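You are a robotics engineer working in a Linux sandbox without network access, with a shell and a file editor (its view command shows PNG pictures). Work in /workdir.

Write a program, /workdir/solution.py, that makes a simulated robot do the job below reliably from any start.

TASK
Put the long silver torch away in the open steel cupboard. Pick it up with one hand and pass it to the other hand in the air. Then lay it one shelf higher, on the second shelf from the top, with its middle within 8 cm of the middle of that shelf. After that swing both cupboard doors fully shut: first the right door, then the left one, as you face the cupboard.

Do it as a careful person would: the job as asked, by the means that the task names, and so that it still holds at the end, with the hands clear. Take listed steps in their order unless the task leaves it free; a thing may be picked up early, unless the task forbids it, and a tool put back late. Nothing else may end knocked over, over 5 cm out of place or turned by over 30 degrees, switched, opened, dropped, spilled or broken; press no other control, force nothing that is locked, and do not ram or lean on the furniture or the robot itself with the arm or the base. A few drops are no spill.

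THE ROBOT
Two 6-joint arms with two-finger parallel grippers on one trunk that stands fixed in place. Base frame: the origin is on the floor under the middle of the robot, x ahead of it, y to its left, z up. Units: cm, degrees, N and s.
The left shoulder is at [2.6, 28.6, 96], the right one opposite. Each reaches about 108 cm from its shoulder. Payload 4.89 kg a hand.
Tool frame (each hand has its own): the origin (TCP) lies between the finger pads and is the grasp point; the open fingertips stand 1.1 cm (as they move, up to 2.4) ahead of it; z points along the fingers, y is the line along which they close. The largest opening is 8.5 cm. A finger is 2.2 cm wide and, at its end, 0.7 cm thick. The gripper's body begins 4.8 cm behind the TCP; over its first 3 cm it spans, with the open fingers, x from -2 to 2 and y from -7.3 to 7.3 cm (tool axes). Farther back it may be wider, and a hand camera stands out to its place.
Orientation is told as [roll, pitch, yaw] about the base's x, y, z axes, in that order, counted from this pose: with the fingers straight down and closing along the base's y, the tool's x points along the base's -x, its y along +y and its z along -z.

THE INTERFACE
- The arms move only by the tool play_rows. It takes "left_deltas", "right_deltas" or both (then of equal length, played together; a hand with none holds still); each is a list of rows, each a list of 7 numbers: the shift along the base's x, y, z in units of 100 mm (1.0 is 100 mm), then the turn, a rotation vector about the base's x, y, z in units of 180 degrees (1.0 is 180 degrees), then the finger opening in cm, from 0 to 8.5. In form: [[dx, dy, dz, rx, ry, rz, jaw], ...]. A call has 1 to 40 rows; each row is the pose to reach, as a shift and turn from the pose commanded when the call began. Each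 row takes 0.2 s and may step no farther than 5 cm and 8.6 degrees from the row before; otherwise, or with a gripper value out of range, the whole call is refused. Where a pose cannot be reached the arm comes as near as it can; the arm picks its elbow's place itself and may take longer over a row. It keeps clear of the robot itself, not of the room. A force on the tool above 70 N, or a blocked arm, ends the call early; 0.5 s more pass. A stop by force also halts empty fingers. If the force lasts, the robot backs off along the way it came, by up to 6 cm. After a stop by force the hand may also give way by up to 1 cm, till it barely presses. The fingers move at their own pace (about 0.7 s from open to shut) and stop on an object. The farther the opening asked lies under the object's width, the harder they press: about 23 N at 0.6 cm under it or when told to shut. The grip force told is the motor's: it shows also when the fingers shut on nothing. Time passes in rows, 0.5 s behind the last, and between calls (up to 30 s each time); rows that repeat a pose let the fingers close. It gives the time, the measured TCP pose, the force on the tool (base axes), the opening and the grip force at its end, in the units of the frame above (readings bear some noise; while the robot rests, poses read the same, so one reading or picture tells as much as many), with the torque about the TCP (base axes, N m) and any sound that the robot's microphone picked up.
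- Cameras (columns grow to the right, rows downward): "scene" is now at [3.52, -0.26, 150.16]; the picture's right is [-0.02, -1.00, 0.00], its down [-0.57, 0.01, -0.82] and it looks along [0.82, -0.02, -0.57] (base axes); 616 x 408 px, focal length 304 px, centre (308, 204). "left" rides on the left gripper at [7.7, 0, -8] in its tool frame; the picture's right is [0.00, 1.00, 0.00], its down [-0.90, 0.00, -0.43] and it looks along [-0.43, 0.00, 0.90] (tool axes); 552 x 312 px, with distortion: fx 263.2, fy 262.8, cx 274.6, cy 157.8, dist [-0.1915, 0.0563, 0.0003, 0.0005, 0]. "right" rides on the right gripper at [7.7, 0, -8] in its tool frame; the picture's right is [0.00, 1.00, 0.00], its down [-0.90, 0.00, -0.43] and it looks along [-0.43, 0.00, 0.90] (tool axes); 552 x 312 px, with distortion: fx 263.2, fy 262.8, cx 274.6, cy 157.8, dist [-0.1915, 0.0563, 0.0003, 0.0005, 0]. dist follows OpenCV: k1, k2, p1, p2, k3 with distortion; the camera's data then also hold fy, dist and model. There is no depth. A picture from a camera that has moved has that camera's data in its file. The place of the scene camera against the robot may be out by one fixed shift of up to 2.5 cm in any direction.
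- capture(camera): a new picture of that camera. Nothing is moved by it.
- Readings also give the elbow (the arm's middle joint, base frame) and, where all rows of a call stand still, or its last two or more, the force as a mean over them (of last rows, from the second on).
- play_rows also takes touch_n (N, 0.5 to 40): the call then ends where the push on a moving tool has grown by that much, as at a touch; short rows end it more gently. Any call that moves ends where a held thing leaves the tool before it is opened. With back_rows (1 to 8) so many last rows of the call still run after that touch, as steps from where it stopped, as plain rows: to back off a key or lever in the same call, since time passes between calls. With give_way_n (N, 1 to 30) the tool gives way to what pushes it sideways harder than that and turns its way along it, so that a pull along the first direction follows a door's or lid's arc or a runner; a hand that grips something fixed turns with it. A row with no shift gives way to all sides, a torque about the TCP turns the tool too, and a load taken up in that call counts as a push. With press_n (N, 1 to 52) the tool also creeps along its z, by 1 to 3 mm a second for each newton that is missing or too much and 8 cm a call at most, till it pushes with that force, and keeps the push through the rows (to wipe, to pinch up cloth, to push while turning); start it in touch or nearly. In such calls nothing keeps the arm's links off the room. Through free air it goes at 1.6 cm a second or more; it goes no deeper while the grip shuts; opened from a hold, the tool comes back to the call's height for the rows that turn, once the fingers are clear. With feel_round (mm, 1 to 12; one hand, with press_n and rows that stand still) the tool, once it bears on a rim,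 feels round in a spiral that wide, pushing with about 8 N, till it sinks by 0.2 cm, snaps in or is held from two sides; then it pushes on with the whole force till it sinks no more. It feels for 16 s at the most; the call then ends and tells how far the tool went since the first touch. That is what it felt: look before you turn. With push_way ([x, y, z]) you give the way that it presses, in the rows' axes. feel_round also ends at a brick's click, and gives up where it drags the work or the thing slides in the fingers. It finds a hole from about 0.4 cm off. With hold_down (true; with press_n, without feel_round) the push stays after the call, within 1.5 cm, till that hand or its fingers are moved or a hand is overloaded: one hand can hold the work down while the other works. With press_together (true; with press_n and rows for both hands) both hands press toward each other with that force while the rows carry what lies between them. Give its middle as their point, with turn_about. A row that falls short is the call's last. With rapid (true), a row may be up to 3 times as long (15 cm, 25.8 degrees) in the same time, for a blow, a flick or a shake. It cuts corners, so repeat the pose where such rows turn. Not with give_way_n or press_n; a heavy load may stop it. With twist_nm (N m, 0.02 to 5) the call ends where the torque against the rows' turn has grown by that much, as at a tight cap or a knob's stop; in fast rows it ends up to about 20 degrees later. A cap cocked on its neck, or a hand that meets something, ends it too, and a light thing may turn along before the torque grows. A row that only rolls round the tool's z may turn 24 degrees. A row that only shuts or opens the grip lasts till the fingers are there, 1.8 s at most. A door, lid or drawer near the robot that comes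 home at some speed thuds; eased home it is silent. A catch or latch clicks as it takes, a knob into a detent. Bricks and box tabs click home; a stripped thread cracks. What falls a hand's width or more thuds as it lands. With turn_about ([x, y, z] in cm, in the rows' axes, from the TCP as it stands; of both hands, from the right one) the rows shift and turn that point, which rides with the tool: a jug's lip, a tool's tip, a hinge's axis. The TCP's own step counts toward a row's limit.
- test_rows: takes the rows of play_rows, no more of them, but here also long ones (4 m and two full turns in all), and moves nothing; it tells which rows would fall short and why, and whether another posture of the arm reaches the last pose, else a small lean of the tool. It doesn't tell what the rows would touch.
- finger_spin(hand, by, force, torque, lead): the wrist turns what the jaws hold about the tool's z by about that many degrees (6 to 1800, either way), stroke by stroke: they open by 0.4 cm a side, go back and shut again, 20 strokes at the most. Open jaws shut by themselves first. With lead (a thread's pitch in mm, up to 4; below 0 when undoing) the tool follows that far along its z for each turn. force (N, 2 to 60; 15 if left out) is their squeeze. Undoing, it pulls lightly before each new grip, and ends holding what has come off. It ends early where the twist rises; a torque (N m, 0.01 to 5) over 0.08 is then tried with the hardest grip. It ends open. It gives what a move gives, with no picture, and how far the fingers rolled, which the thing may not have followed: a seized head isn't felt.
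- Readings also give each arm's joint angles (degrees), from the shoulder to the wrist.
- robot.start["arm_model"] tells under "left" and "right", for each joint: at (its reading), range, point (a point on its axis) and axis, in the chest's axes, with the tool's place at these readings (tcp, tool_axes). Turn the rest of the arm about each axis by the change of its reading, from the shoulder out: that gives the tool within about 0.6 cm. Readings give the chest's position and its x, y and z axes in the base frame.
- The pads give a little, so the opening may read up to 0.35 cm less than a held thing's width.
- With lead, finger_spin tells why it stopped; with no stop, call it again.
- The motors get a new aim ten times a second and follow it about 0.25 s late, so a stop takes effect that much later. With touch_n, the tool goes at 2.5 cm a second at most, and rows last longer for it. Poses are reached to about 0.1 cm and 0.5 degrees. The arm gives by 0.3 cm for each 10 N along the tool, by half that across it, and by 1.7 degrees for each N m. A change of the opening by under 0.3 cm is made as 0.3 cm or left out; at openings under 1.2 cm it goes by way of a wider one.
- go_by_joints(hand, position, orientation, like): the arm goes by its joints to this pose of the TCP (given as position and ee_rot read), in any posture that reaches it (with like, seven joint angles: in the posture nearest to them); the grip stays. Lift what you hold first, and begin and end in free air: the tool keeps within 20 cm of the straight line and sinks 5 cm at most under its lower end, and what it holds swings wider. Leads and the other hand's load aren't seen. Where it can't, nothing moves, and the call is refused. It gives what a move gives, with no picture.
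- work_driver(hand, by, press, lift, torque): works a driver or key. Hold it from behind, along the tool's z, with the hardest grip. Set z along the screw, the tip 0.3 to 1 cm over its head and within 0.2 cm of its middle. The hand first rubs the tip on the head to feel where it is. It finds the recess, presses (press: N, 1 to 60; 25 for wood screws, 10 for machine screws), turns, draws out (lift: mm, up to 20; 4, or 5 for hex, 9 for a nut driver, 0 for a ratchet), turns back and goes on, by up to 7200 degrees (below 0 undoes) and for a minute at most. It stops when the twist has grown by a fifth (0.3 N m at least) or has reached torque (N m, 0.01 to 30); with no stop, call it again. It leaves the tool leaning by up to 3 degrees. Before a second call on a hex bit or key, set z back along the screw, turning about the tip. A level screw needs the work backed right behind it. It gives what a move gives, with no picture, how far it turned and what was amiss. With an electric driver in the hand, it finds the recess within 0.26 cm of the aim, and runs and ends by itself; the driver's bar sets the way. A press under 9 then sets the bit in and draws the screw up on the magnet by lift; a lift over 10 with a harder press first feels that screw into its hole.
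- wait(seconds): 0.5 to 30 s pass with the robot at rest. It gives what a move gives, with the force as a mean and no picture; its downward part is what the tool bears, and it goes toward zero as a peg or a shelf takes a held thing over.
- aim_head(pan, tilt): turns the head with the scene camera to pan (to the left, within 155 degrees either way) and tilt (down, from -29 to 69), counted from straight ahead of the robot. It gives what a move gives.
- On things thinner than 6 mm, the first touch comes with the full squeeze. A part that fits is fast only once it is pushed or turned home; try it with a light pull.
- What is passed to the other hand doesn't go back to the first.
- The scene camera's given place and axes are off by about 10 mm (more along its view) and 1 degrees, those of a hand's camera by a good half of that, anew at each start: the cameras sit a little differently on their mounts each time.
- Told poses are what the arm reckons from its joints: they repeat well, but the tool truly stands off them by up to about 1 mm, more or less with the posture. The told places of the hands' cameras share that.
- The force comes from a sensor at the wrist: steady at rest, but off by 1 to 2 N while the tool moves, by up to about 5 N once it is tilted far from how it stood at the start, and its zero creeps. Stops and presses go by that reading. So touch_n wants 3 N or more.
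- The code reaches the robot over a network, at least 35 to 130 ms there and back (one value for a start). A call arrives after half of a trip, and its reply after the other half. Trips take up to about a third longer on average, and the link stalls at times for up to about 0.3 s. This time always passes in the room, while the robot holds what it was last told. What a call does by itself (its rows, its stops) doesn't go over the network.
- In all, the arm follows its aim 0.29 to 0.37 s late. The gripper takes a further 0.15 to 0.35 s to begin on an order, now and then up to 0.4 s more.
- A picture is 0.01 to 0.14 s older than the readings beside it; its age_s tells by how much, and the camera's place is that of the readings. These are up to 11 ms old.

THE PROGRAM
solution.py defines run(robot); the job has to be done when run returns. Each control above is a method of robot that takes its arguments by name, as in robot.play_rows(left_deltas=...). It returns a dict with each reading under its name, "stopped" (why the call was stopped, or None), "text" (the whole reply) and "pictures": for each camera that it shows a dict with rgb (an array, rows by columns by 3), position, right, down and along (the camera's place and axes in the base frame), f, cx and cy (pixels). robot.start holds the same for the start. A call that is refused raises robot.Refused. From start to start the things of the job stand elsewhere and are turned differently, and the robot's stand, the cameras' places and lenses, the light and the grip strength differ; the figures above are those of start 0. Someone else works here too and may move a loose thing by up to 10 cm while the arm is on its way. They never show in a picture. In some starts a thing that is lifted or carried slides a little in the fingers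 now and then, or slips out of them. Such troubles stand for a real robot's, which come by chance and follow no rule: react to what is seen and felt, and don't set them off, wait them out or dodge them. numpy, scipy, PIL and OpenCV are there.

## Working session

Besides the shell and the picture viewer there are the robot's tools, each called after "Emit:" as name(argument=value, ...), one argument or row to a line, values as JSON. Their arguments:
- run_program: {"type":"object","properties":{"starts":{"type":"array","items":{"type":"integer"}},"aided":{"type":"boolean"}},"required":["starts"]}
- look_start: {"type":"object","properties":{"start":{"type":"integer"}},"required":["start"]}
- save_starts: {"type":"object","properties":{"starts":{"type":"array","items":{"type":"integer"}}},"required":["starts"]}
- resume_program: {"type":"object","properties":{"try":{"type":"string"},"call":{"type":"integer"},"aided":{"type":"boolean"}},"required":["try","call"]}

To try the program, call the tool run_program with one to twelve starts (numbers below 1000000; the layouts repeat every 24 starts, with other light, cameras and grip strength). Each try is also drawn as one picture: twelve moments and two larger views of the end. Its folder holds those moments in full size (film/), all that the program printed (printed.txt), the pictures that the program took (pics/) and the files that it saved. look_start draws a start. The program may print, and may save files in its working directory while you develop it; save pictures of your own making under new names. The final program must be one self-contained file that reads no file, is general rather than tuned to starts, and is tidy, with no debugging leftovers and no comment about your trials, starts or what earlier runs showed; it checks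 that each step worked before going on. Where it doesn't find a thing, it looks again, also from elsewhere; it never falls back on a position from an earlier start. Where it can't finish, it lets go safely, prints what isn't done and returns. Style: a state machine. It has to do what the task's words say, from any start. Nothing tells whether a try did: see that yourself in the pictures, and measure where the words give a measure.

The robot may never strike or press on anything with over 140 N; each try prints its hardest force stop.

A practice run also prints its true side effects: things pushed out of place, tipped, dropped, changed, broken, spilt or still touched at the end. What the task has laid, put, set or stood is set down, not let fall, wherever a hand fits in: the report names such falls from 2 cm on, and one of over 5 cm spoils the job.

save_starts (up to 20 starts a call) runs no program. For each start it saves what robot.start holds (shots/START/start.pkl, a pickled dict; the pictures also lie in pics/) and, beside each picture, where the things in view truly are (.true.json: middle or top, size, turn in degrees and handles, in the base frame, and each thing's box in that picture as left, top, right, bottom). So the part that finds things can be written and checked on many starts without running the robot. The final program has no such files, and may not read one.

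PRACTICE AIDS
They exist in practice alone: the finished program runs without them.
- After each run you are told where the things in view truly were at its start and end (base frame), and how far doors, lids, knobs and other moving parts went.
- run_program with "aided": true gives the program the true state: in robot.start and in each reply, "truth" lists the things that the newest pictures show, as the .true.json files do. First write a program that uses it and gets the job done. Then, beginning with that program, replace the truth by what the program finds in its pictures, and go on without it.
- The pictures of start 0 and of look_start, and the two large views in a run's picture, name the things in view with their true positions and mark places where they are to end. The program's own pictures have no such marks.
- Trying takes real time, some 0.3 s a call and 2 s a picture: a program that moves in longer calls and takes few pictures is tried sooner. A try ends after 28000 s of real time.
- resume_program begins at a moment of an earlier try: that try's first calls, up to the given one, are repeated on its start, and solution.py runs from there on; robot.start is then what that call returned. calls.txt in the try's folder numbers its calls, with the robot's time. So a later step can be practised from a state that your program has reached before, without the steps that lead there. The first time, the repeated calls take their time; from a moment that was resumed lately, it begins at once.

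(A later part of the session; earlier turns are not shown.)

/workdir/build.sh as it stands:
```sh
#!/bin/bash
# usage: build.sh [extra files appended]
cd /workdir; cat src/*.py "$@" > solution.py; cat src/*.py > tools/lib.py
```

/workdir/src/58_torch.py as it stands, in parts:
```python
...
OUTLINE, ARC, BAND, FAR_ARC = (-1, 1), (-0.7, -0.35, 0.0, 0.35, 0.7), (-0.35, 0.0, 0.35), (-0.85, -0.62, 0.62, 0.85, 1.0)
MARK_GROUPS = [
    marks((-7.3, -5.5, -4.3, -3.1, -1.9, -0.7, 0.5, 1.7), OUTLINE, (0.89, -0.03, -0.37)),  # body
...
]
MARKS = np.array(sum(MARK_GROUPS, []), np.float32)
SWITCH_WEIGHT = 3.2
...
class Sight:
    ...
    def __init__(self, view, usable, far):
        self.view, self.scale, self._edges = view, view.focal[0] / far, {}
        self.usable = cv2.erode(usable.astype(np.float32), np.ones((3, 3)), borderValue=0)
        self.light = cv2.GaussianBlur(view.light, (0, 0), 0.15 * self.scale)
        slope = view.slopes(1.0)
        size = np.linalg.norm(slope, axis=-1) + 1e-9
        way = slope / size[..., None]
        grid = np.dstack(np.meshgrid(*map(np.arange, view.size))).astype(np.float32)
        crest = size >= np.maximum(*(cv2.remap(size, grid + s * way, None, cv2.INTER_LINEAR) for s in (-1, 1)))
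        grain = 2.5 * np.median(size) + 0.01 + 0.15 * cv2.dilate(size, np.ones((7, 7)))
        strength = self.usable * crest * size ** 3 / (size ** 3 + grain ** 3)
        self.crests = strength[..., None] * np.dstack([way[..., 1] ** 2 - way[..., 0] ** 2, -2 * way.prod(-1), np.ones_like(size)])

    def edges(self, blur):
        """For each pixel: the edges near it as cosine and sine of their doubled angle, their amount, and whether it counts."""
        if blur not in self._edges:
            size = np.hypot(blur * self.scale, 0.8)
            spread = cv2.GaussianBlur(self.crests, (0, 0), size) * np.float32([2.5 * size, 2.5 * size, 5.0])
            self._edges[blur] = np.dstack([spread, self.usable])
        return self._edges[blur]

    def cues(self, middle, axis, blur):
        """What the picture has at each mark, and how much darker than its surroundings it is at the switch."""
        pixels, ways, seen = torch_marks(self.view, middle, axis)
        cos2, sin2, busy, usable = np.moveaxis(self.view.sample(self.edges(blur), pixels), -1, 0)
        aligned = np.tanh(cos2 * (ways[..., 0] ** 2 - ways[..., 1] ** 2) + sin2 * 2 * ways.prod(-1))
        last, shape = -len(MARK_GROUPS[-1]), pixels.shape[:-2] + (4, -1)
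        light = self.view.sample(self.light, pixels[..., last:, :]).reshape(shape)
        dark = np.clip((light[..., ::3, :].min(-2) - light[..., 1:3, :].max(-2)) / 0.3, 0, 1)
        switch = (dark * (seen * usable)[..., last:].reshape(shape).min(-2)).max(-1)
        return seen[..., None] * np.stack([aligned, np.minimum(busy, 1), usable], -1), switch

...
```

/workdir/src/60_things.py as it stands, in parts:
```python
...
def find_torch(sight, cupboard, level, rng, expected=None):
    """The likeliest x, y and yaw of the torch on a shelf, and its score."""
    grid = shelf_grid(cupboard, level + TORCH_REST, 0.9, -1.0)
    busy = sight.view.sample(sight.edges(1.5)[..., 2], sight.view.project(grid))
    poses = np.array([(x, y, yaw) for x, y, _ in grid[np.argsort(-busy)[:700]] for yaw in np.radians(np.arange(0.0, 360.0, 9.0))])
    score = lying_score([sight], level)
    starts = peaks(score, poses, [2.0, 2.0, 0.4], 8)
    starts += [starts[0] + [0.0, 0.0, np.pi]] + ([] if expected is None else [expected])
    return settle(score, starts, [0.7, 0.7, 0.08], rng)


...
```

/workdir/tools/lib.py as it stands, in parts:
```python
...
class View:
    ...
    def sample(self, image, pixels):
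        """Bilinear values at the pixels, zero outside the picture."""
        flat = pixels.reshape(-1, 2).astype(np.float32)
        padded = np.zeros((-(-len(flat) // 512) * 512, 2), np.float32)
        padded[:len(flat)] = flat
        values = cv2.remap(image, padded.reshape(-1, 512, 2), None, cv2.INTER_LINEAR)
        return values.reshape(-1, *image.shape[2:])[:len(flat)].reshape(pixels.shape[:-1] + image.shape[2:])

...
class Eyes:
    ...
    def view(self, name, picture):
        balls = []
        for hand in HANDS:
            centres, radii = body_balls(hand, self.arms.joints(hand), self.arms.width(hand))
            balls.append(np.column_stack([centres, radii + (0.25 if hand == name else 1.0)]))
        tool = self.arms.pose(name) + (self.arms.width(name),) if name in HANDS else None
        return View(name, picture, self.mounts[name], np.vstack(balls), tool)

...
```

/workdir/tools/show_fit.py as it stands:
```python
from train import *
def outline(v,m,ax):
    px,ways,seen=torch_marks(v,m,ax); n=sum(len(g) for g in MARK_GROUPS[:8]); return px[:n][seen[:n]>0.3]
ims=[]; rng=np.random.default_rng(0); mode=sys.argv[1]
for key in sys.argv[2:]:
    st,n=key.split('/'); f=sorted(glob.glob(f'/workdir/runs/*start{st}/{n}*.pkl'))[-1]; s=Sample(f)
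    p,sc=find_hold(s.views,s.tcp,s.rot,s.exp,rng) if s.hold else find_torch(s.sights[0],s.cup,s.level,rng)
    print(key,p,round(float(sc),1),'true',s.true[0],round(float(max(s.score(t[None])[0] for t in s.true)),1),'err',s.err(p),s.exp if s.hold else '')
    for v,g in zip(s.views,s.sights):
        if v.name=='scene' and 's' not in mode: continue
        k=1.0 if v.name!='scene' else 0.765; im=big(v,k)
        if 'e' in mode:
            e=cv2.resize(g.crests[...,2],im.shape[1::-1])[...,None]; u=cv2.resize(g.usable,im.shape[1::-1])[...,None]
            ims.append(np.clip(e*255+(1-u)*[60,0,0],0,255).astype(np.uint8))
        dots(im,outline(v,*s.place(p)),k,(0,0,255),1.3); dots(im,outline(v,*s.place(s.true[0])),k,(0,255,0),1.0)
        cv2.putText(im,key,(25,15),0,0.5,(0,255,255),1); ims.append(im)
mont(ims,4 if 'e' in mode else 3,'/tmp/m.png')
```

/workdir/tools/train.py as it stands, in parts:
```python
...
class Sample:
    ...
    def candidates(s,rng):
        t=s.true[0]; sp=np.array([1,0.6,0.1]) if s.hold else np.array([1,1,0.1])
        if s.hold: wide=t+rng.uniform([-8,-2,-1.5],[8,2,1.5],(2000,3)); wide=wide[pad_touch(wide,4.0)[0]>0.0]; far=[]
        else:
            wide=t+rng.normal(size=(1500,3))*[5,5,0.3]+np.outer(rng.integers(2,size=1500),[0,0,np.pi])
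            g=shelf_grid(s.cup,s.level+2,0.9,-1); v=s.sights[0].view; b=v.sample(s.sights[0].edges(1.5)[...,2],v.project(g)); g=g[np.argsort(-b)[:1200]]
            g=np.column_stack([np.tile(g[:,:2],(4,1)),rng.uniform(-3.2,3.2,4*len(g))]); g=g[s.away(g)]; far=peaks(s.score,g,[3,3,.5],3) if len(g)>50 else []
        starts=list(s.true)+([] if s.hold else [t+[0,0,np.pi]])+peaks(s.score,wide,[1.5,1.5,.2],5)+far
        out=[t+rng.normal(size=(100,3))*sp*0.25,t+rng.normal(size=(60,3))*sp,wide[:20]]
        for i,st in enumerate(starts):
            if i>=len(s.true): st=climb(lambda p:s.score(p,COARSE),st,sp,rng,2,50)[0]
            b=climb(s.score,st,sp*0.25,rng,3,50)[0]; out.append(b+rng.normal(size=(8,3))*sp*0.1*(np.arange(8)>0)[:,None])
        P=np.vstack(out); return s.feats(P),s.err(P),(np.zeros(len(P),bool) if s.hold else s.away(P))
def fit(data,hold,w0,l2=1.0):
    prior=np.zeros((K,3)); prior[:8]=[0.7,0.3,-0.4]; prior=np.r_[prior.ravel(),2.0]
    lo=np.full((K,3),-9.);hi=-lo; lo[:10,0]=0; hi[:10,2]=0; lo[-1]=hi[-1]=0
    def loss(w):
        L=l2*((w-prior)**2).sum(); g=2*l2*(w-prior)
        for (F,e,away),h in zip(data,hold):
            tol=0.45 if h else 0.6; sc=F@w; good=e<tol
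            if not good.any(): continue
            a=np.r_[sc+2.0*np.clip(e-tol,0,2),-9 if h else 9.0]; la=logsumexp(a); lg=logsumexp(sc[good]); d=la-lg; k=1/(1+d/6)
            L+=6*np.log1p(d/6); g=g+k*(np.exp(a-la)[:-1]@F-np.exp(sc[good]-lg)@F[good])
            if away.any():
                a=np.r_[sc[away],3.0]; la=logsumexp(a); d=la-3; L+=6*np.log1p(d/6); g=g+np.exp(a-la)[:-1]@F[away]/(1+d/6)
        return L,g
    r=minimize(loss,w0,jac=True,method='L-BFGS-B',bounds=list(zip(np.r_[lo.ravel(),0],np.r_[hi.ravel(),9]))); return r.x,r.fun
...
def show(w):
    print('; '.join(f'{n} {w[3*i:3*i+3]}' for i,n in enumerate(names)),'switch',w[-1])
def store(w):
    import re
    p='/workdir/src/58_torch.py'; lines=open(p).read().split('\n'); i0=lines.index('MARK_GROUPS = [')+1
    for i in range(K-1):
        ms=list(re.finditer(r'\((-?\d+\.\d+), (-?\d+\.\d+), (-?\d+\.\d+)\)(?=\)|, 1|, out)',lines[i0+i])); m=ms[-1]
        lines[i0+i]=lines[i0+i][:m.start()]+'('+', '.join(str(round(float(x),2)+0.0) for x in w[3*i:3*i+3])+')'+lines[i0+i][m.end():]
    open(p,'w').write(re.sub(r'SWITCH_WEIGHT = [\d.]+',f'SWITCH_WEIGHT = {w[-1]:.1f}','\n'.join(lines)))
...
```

View /tmp/m.png

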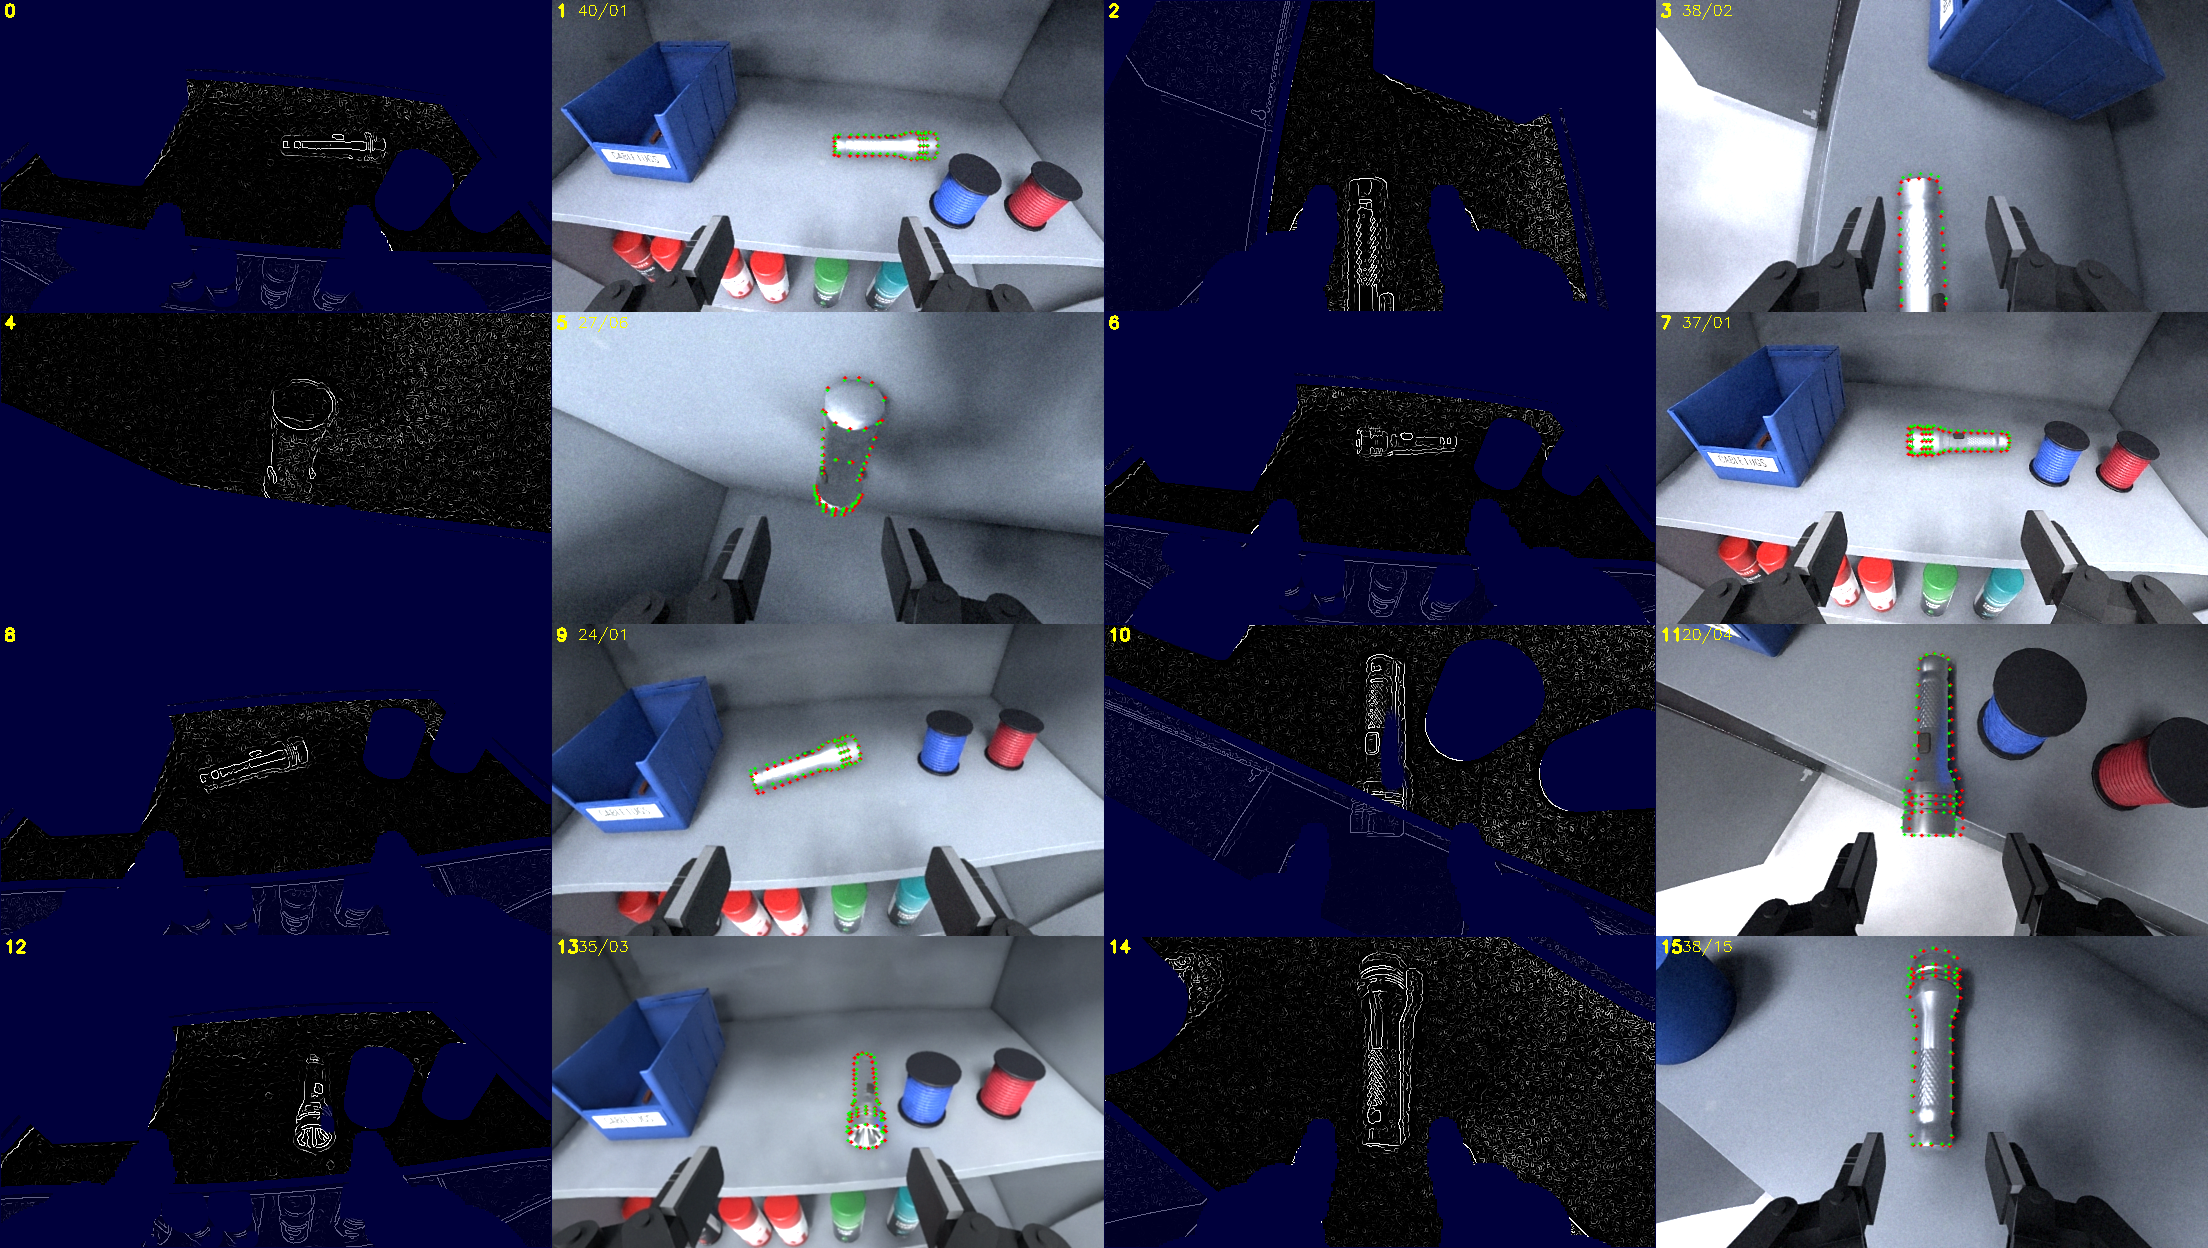

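```bash
cd /workdir && python - <<'EOF'
import re
p='src/58_torch.py'; s=open(p).read()
a=s.index('MARK_GROUPS = ['); b=s.index('MARKS = np.array')
blk=re.sub(r'\((-?\d+\.\d+), (-?\d+\.\d+), (-?\d+\.\d+)\)(?=\),|, 1|, out)',r'(\1, \2, 0.0, \3)',s[a:b])
s=s[:a]+blk+s[b:]
s=s.replace('''        grain = 2.5 * np.median(size) + 0.01 + 0.15 * cv2.dilate(size, np.ones((7, 7)))
        strength = self.usable * crest * size ** 3 / (size ** 3 + grain ** 3)
''','''        dim = np.exp(-cv2.GaussianBlur(view.light, (0, 0), 2.0))
        grain = 2.5 * np.median(size / dim) * dim + 0.01
        strength = self.usable * crest * size ** 3 / (size ** 3 + (grain + 0.15 * cv2.dilate(size, np.ones((7, 7)))) ** 3)
        bold = self.usable * size ** 3 / (size ** 3 + (1.5 * grain + 0.03) ** 3)
        self.contrast = np.tanh(5.0 * cv2.GaussianBlur(bold, (0, 0), 0.6 * self.scale))
''')
s=s.replace('np.stack([aligned, np.minimum(busy, 1), usable], -1)','np.stack([aligned, np.minimum(busy, 1), usable * self.view.sample(self.contrast, pixels), usable], -1)')
open(p,'w').write(s); print(blk)
p='src/60_things.py'; s=open(p).read()
s=s.replace('sight.edges(1.5)[..., 2]','sight.contrast').replace('[:700]','[:600]')
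open(p,'w').write(s)
p='tools/train.py'; s=open(p).read()
s=s.replace('(K,3)','(K,4)').replace('[0.7,0.3,-0.4]','[0.7,0.3,0,-0.4]').replace('hi[:10,2]=0','hi[:10,3]=0').replace('3*i:3*i+3','4*i:4*i+4').replace(r"(-?\d+\.\d+), (-?\d+\.\d+), (-?\d+\.\d+)\)(?=\)|",r"(-?\d+\.\d+), (-?\d+\.\d+), (-?\d+\.\d+), (-?\d+\.\d+)\)(?=\),|").replace('edges(1.5)[...,2]','contrast')
open(p,'w').write(s)
EOF
./build.sh; cd tools && export OMP_NUM_THREADS=1 OPENBLAS_NUM_THREADS=1 && time python train.py 4 | tail -12
```

```text
MARK_GROUPS = [
    marks((-7.3, -5.5, -4.3, -3.1, -1.9, -0.7, 0.5, 1.7), OUTLINE, (0.89, -0.03, 0.0, -0.37)),  # body
    marks((2.8, 3.5), OUTLINE, (0.59, 0.02, 0.0, -0.05)),  # cone
    marks((4.5, 5.5, 6.8, 7.6), OUTLINE, (0.61, 0.16, 0.0, -0.22)),  # head
    marks((5.2, 5.8, 6.4), ARC, (0.06, 0.61, 0.0, -0.33), 1),  # grooves
    marks((LENS_RIM,), ARC, (0.79, 0.04, 0.0, -0.17), 1),  # rim of the head
    marks((TAIL_RIM,), ARC, (0.79, 0.45, 0.0, -0.34), 1),  # rim of the tail
    marks((LENS_RIM,), FAR_ARC, (0.85, 0.22, 0.0, -0.56), 1, 1),  # face of the head
    marks((TAIL_RIM,), FAR_ARC, (0.93, -0.23, 0.0, -0.05), 1, -1),  # face of the tail
    marks((LENS_RIM,), ARC + (1.0,), (0.0, 0.86, 0.0, -0.36), 1, 1, -1.1),  # lens
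    marks((-6.3,), BAND, (0.63, 0.46, 0.0, -0.39), 1),  # step of the tail cap
    marks((-4.5, -3.0, -1.5), BAND, (0.49, 0.0, 0.0, 0.11)),  # knurl
    marks((-7.2, 2.6, 4.2, 7.3), BAND, (0.07, -0.43, 0.0, 0.23)),  # smooth parts
    marks((-7.0, -4.0, -1.0, 1.5, 5.0, 7.5), OUTLINE, (-0.18, -0.27, 0.0, -0.34), out=0.9),  # beside it
    marks((-9.3, 9.3), (-0.5, 0.5), (-0.67, -0.44, 0.0, 0.13), 1),  # beyond its ends
    marks(SWITCH_PLACE + np.array([-1.6, -0.4, 0.4, 1.6]), np.linspace(-0.85, 0.85, 7), (0.0, 0.0, 0.0, 0.0), out=0.2),
]

loss 239.1
round 3 mined
  shelf 79 [0.25 0.41 0.48 0.54 0.63] 0 top [ 1.74  5.46  8.91 13.2 ]
  hold  100 [ 0.44  0.88  1.32  3.11 18.62] 16 top [ 5.82  7.96 12.45 16.43]
  absent [0.25 1.52 2.01 2.61]
[('24/05_find', 1.3), ('24/08_find', 5.7), ('29/05_find', 1.1), ('29/06_find', 1.3), ('30/07_find', 1.4), ('33/04_probe', 1.9), ('33/12_probe', 11.6), ('34/16_find', 1.2), ('37/11_find', 1.1), ('38/04_probe', 13.9), ('38/06_probe', 18.6), ('40/15_probe', 3.1), ('41/03_probe', 2.1), ('41/05_probe', 3.5), ('42/03_probe', 1.1), ('42/07_probe', 1.3)]
loss 264.0
  shelf 79 [0.26 0.44 0.5  0.57 1.15] 2 top [ 1.56  5.31  8.37 12.42]
  hold  100 [ 0.48  0.83  1.37  1.92 18.63] 14 top [ 5.48  7.09 11.47 14.8 ]
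  absent [0.47 1.67 2.38 3.01]
[('24/05_find', 2.2), ('24/08_find', 8.8), ('27/02_refind_torch', 1.0), ('29/05_find', 1.1), ('29/06_find', 1.1), ('30/07_find', 1.4), ('31/01_find_torch', 1.1), ('33/04_probe', 1.9), ('33/10_probe', 1.7), ('33/11_find', 1.6), ('33/12_probe', 1.7), ('34/16_find', 1.2), ('35/15_probe', 1.5), ('38/04_probe', 13.9), ('38/06_probe', 18.6), ('41/05_probe', 3.3)]
body [ 1.12 -0.28  0.41 -0.49]; cone [ 0.24  0.09  0.62 -0.29]; head [ 0.7   0.25  0.11 -0.38]; grooves [ 0.01  0.74  0.37 -0.62]; headrim [ 0.84  0.35 -0.65 -0.29]; tailrim [ 0.61  0.79  0.09 -0.64]; headface [ 0.67  0.11  0.39 -0.75]; tailface [ 0.81 -0.16  0.39 -0.18]; lens [ 0.    0.79  0.58 -0.54]; step [ 0.54  0.36 -0.46 -0.18]; knurl [ 0.25 -0.22  0.48  0.08]; smooth [-0.1  -0.58  0.25  0.24]; beside [-0.33  0.07 -0.64 -0.28]; beyond [-0.6  -0.45 -0.22  0.13] switch 2.6159993071295644
real	4m5.221s
user	7m13.856s
sys	0m20.059s
```

```bash
cd /workdir && ./build.sh && cd tools && python show_fit.py n 24/05 24/08 29/05 29/06 30/07 33/04 33/11 34/16 38/04 41/05
```

```text
24/05 [ 6.32 -0.12 -0.76] 3.3 true [ 6.26 -0.13 -0.85] 2.0 err 1.0577853409965707 [ 6.27 -0.29 -0.81]
24/08 [ 6.97  0.35 -0.57] 10.1 true [ 6.57  0.55 -0.78] 3.1 err 2.933073036863344 [ 6.5   0.4  -0.77]
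29/05 [-2.55 -1.11  2.72] 18.6 true [-2.57 -0.19  2.61] 8.1 err 1.2882932984370026 [-2.51 -1.05  2.7 ]
29/06 [-2.38 -0.83  2.73] 23.7 true [-2.57 -0.19  2.61] 15.6 err 1.0616465486620539 [-2.57 -0.19  2.61]
30/07 [ 6.17  0.3  -0.62] 9.9 true [ 6.12  0.06 -0.68] 4.0 err 0.46181331446995033 [ 6.18  0.1  -0.66]
33/04 [-1.09 -1.34  3.94] 4.1 true [-0.85 -1.36  3.95] 2.0 err 0.23975819509417845 [-0.94 -1.36  3.95]
33/11 [-5.43  0.84  0.67] 5.8 true [-5.35  0.59  0.66] 3.4 err 0.3236178811548791 [-5.29  0.74  0.64]
34/16 [ 6.48 -0.14  3.84] 13.1 true [ 6.22 -0.32  3.82] 7.6 err 0.3073083582332051 [ 6.33 -0.06  3.83]
38/04 [6.13 0.5  0.69] 6.9 true [5.95 0.53 0.69] 6.2 err 0.18382556281015291 [5.95 0.48 0.69]
41/05 [ 6.47 -0.64  3.63] 10.5 true [ 6.51 -0.45  3.63] 9.8 err 0.19300865042607065 [ 6.34 -0.41  3.63]
```

View /tmp/m.png

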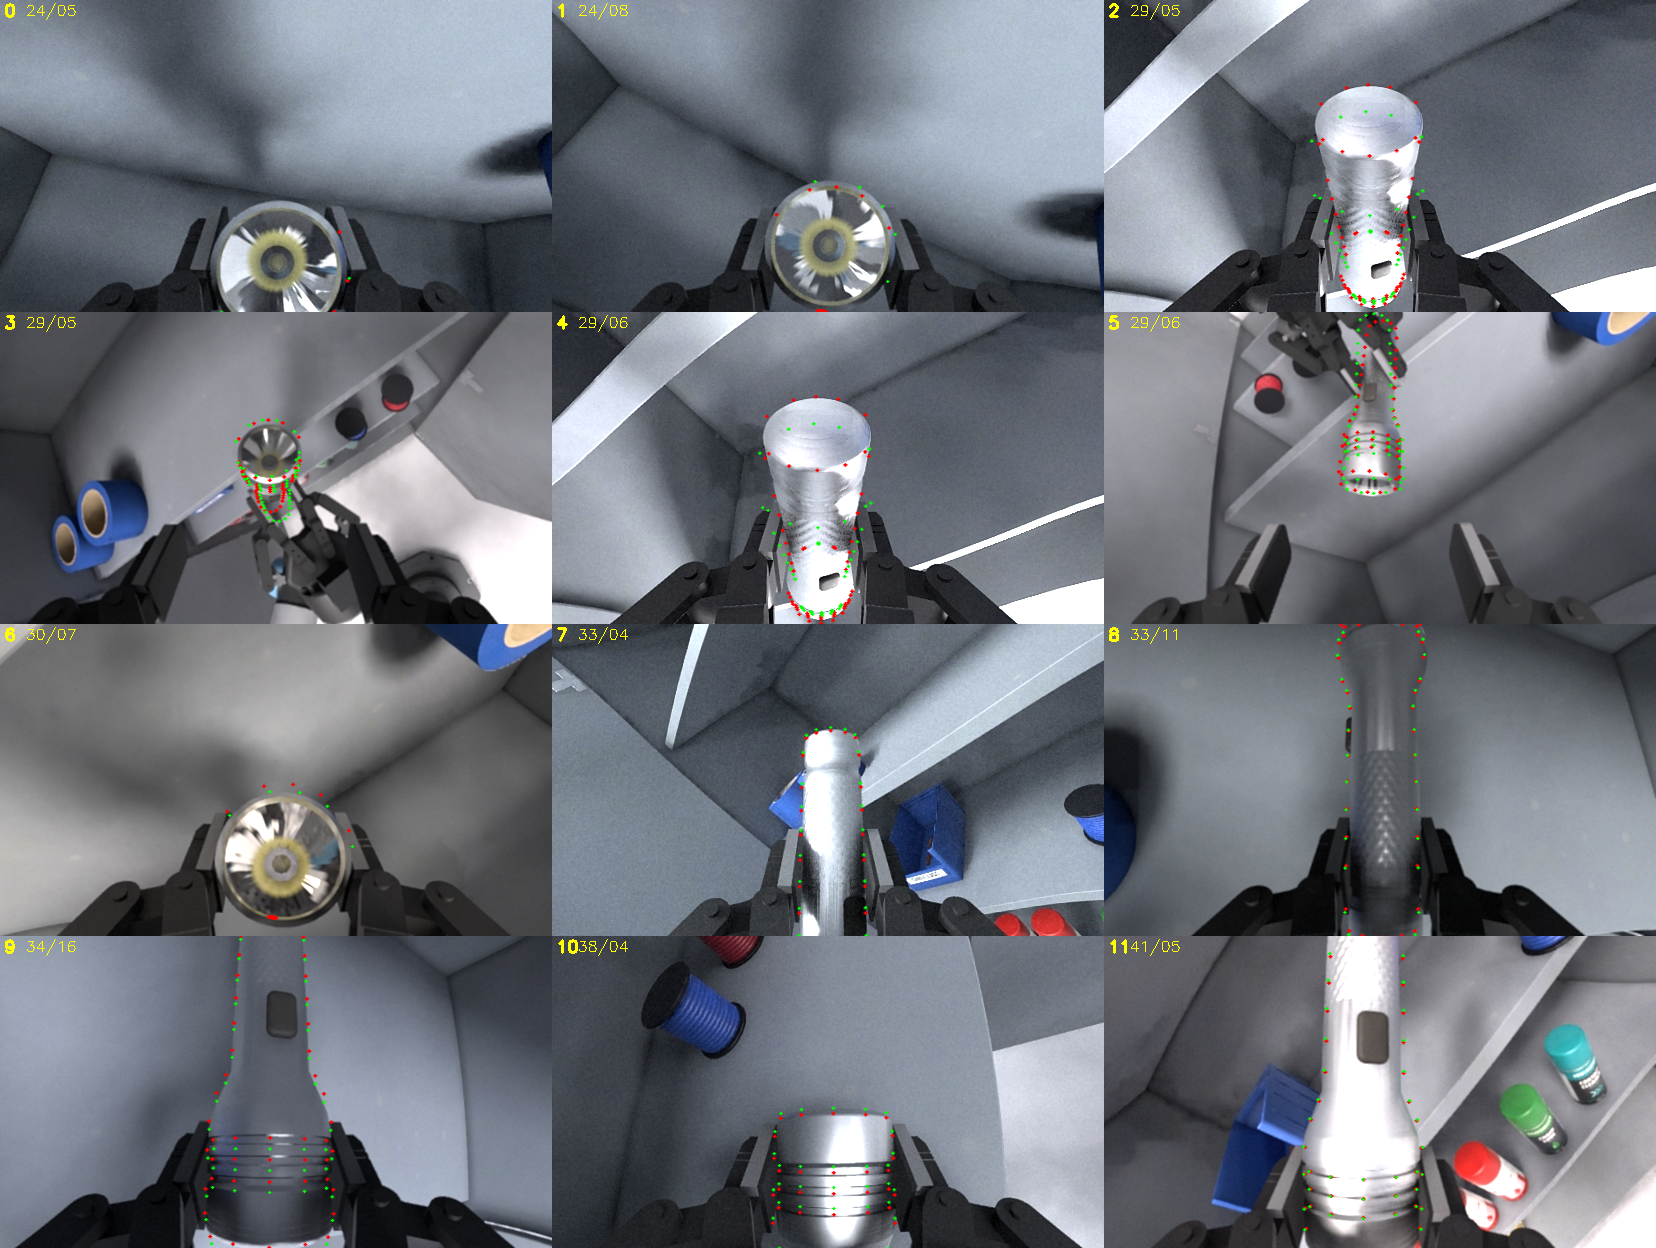

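```bash
cd /workdir && for s in 35 38 40; do echo "== $s"; grep -v probe runs/012_start$s/log.txt | head -16 | cut -c1-200; done; grep -h -A3 "shut_door" runs/011_start26/*.txt | head -20 | cut -c1-220; cat dev/explore3.py | head -20
```

```text
== 35
[0] survey hand=None holder=None
   cupboard 98.52 0.26 [ -0.01 100.02  99.54] 5
[12] search hand=None holder=None
   find_torch (array([85.32, -0.79]), np.float64(167.2), array([0.62])) | true ([85.5, -0.8, 78.1], 167.0, 0, [75.8, 80.3])
   cupboard 98.51 -0.01 [-0.14 99.81 99.62] [[-1, 26], [-10, -14], [-10, -27], [-14, 36], [-14, 22]]
[21] choose hand=None holder=None
   reach right 22.7 [6.31 -0.43 208|b2.0 4.8..7.3] offer
[21] approach hand=right holder=None
   refind_torch (array([85.87, -0.95]), np.float64(167.8), 0.33) | true ([85.5, -0.8, 78.1], 167.0, 0, [75.8, 80.3])
[50] pick hand=right holder=None
[64] search hand=right holder=None
   find_torch (array([ 99.43, -36.95]), np.float64(5.6), array([0.31])) | true ([90.3, -6.3, 78.1], 170.0, 0, [75.8, 80.3])
   cupboard 98.51 -0.01 [-0.14 99.81 99.62] [[-1, 27], [-10, -14], [-10, -27], [-14, 36], [-14, 22]]
[70] choose hand=right holder=None
   reach right 22.4 [6.31 -0.48 211|b2.0 4.7..7.3] offer
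[70] approach hand=right holder=None
== 38
[0] survey hand=None holder=None
   cupboard 103.49 5.08 [-0.03 99.79 98.73] 5
[13] search hand=None holder=None
   find_torch (array([87.27,  9.99]), np.float64(-90.2), array([0.57])) | true ([87.5, 10.5, 78.1], -90.0, 0, [75.8, 80.3])
   cupboard 103.39 5.01 [-0.02 99.63 98.92] [[-1, 27], [4, -19], [4, -32], [-14, 35], [-14, 22]]
[22] choose hand=None holder=None
   reach right 20.4 [-2.23 -0.88 229|b1.5 -4.6..-1.6] offer
[22] approach hand=right holder=None
   refind_torch (array([89.89, 10.84]), np.float64(85.3), 0.14) | true ([90.1, 3.6, 78.1], -88.0, 0, [75.8, 80.3])
[54] choose hand=right holder=None
   reach left 20.2 [5.95 0.48 39|b1.9 4.9..7.8] offer
[54] approach hand=left holder=None
   refind_torch (array([89.9 ,  3.87]), np.float64(-90.7), 0.25) | true ([90.1, 3.6, 78.1], -88.0, 0, [75.8, 80.3])
[92] pick hand=left holder=None
[100] offer hand=left holder=left
   find_hold [5.95 0.48 39|b1.9 4.9..7.8] -> [5.87 0.48 39|b1.9 4.8..7.7] m 0.25 | true [5.98 0.56 40|b1.8 5.0..7.9] 0.5
== 40
[0] survey hand=None holder=None
   cupboard 98.59 0.03 [-0.09 99.75 99.64] 5
[12] search hand=None holder=None
   find_torch (array([ 93.98, -10.3 ]), np.float64(107.9), array([0.39])) | true ([95.6, -9.6, 78.1], -88.0, 0, [75.8, 80.3])
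   cupboard 98.51 0.03 [-0.13 99.67 99.12] [[-1, 27], [-13, -19], [-13, -32], [-14, 22], [-14, 35]]
[22] choose hand=None holder=None
   reach left 19.0 [-3.42 1.53 29|b1.1 -3.8..-1.3] offer
[22] approach hand=left holder=None
   refind_torch (array([ 96.33, -10.67]), np.float64(95.8), 0.25) | true ([95.6, -9.6, 78.1], -88.0, 0, [75.8, 80.3])
[45] pick hand=left holder=None
[57] search hand=left holder=None
   find_torch (array([102.96, -19.18]), np.float64(98.4), array([0.39])) | true ([101.3, -17.8, 78.1], -83.0, 0, [75.8, 80.3])
   cupboard 98.51 0.03 [-0.13 99.67 99.12] [[0, 26], [-13, -19], [-13, -32], [-14, 22], [-14, 35]]
[69] choose hand=left holder=None
   reach right 16.8 [5.85 1.24 20|b1.2 5.1..7.5] offer
[69] approach hand=right holder=None
[125] shut_door hand=right holder=None
      SOUND heard: click
      stopped: stopped in row 16 (right hand): the force on the tool changed by as much as was asked; the commanded pose now  | t 169.3 [[0.1, 0.5, -3.1], [-6.0, 1.1, 1.3]]
   swing ('right', 'right') -0.12040266655867064
[172] shut_door hand=right holder=None
      SOUND heard: click
      stopped: stopped in row 17 (left hand): the force on the tool changed by as much as was asked; the commanded pose now l | t 215.5 [[-1.0, 3.1, -2.0], [-5.1, 2.0, 1.8]]
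   swing ('left', 'left') -0.10171903880098306

import pickle
def run(robot):
    arms = Arms(robot); rng = np.random.default_rng(1); out = []
    for n in range(500):
        hand = HANDS[n % 2]
        q0 = arms.joints(hand); goal = q0.copy()
        goal[3:] = rng.uniform(JOINT_LOW[3:], JOINT_HIGH[3:])
        if n % 3: goal[4] = np.radians(164)
        if n >= 300: goal = rng.uniform(JOINT_LOW, JOINT_HIGH)
        mid = goal.copy(); mid[4] = q0[4]
        qs = np.vstack([np.linspace(q0, mid, 21)[1:], np.linspace(mid, goal, 21)[1:]])
        tcps, rots = forward(hand, qs); tcp, rot = arms.pose(hand)
        rows = np.column_stack([(tcps - tcp) / 10, Rotation.from_matrix(rots @ rot.T).as_rotvec() / np.pi, np.full(40, 8.5)])
        try:
            r = robot.test_rows(**{hand + '_deltas': rows.round(5).tolist()})
            out.append((hand, qs, r['text']))
        except robot.Refused as e:
            out.append((hand, qs, 'REFUSED ' + str(e)))
    pickle.dump((out, {h: arms.joints(h) for h in HANDS}), open('tests.pkl', 'wb'))
```

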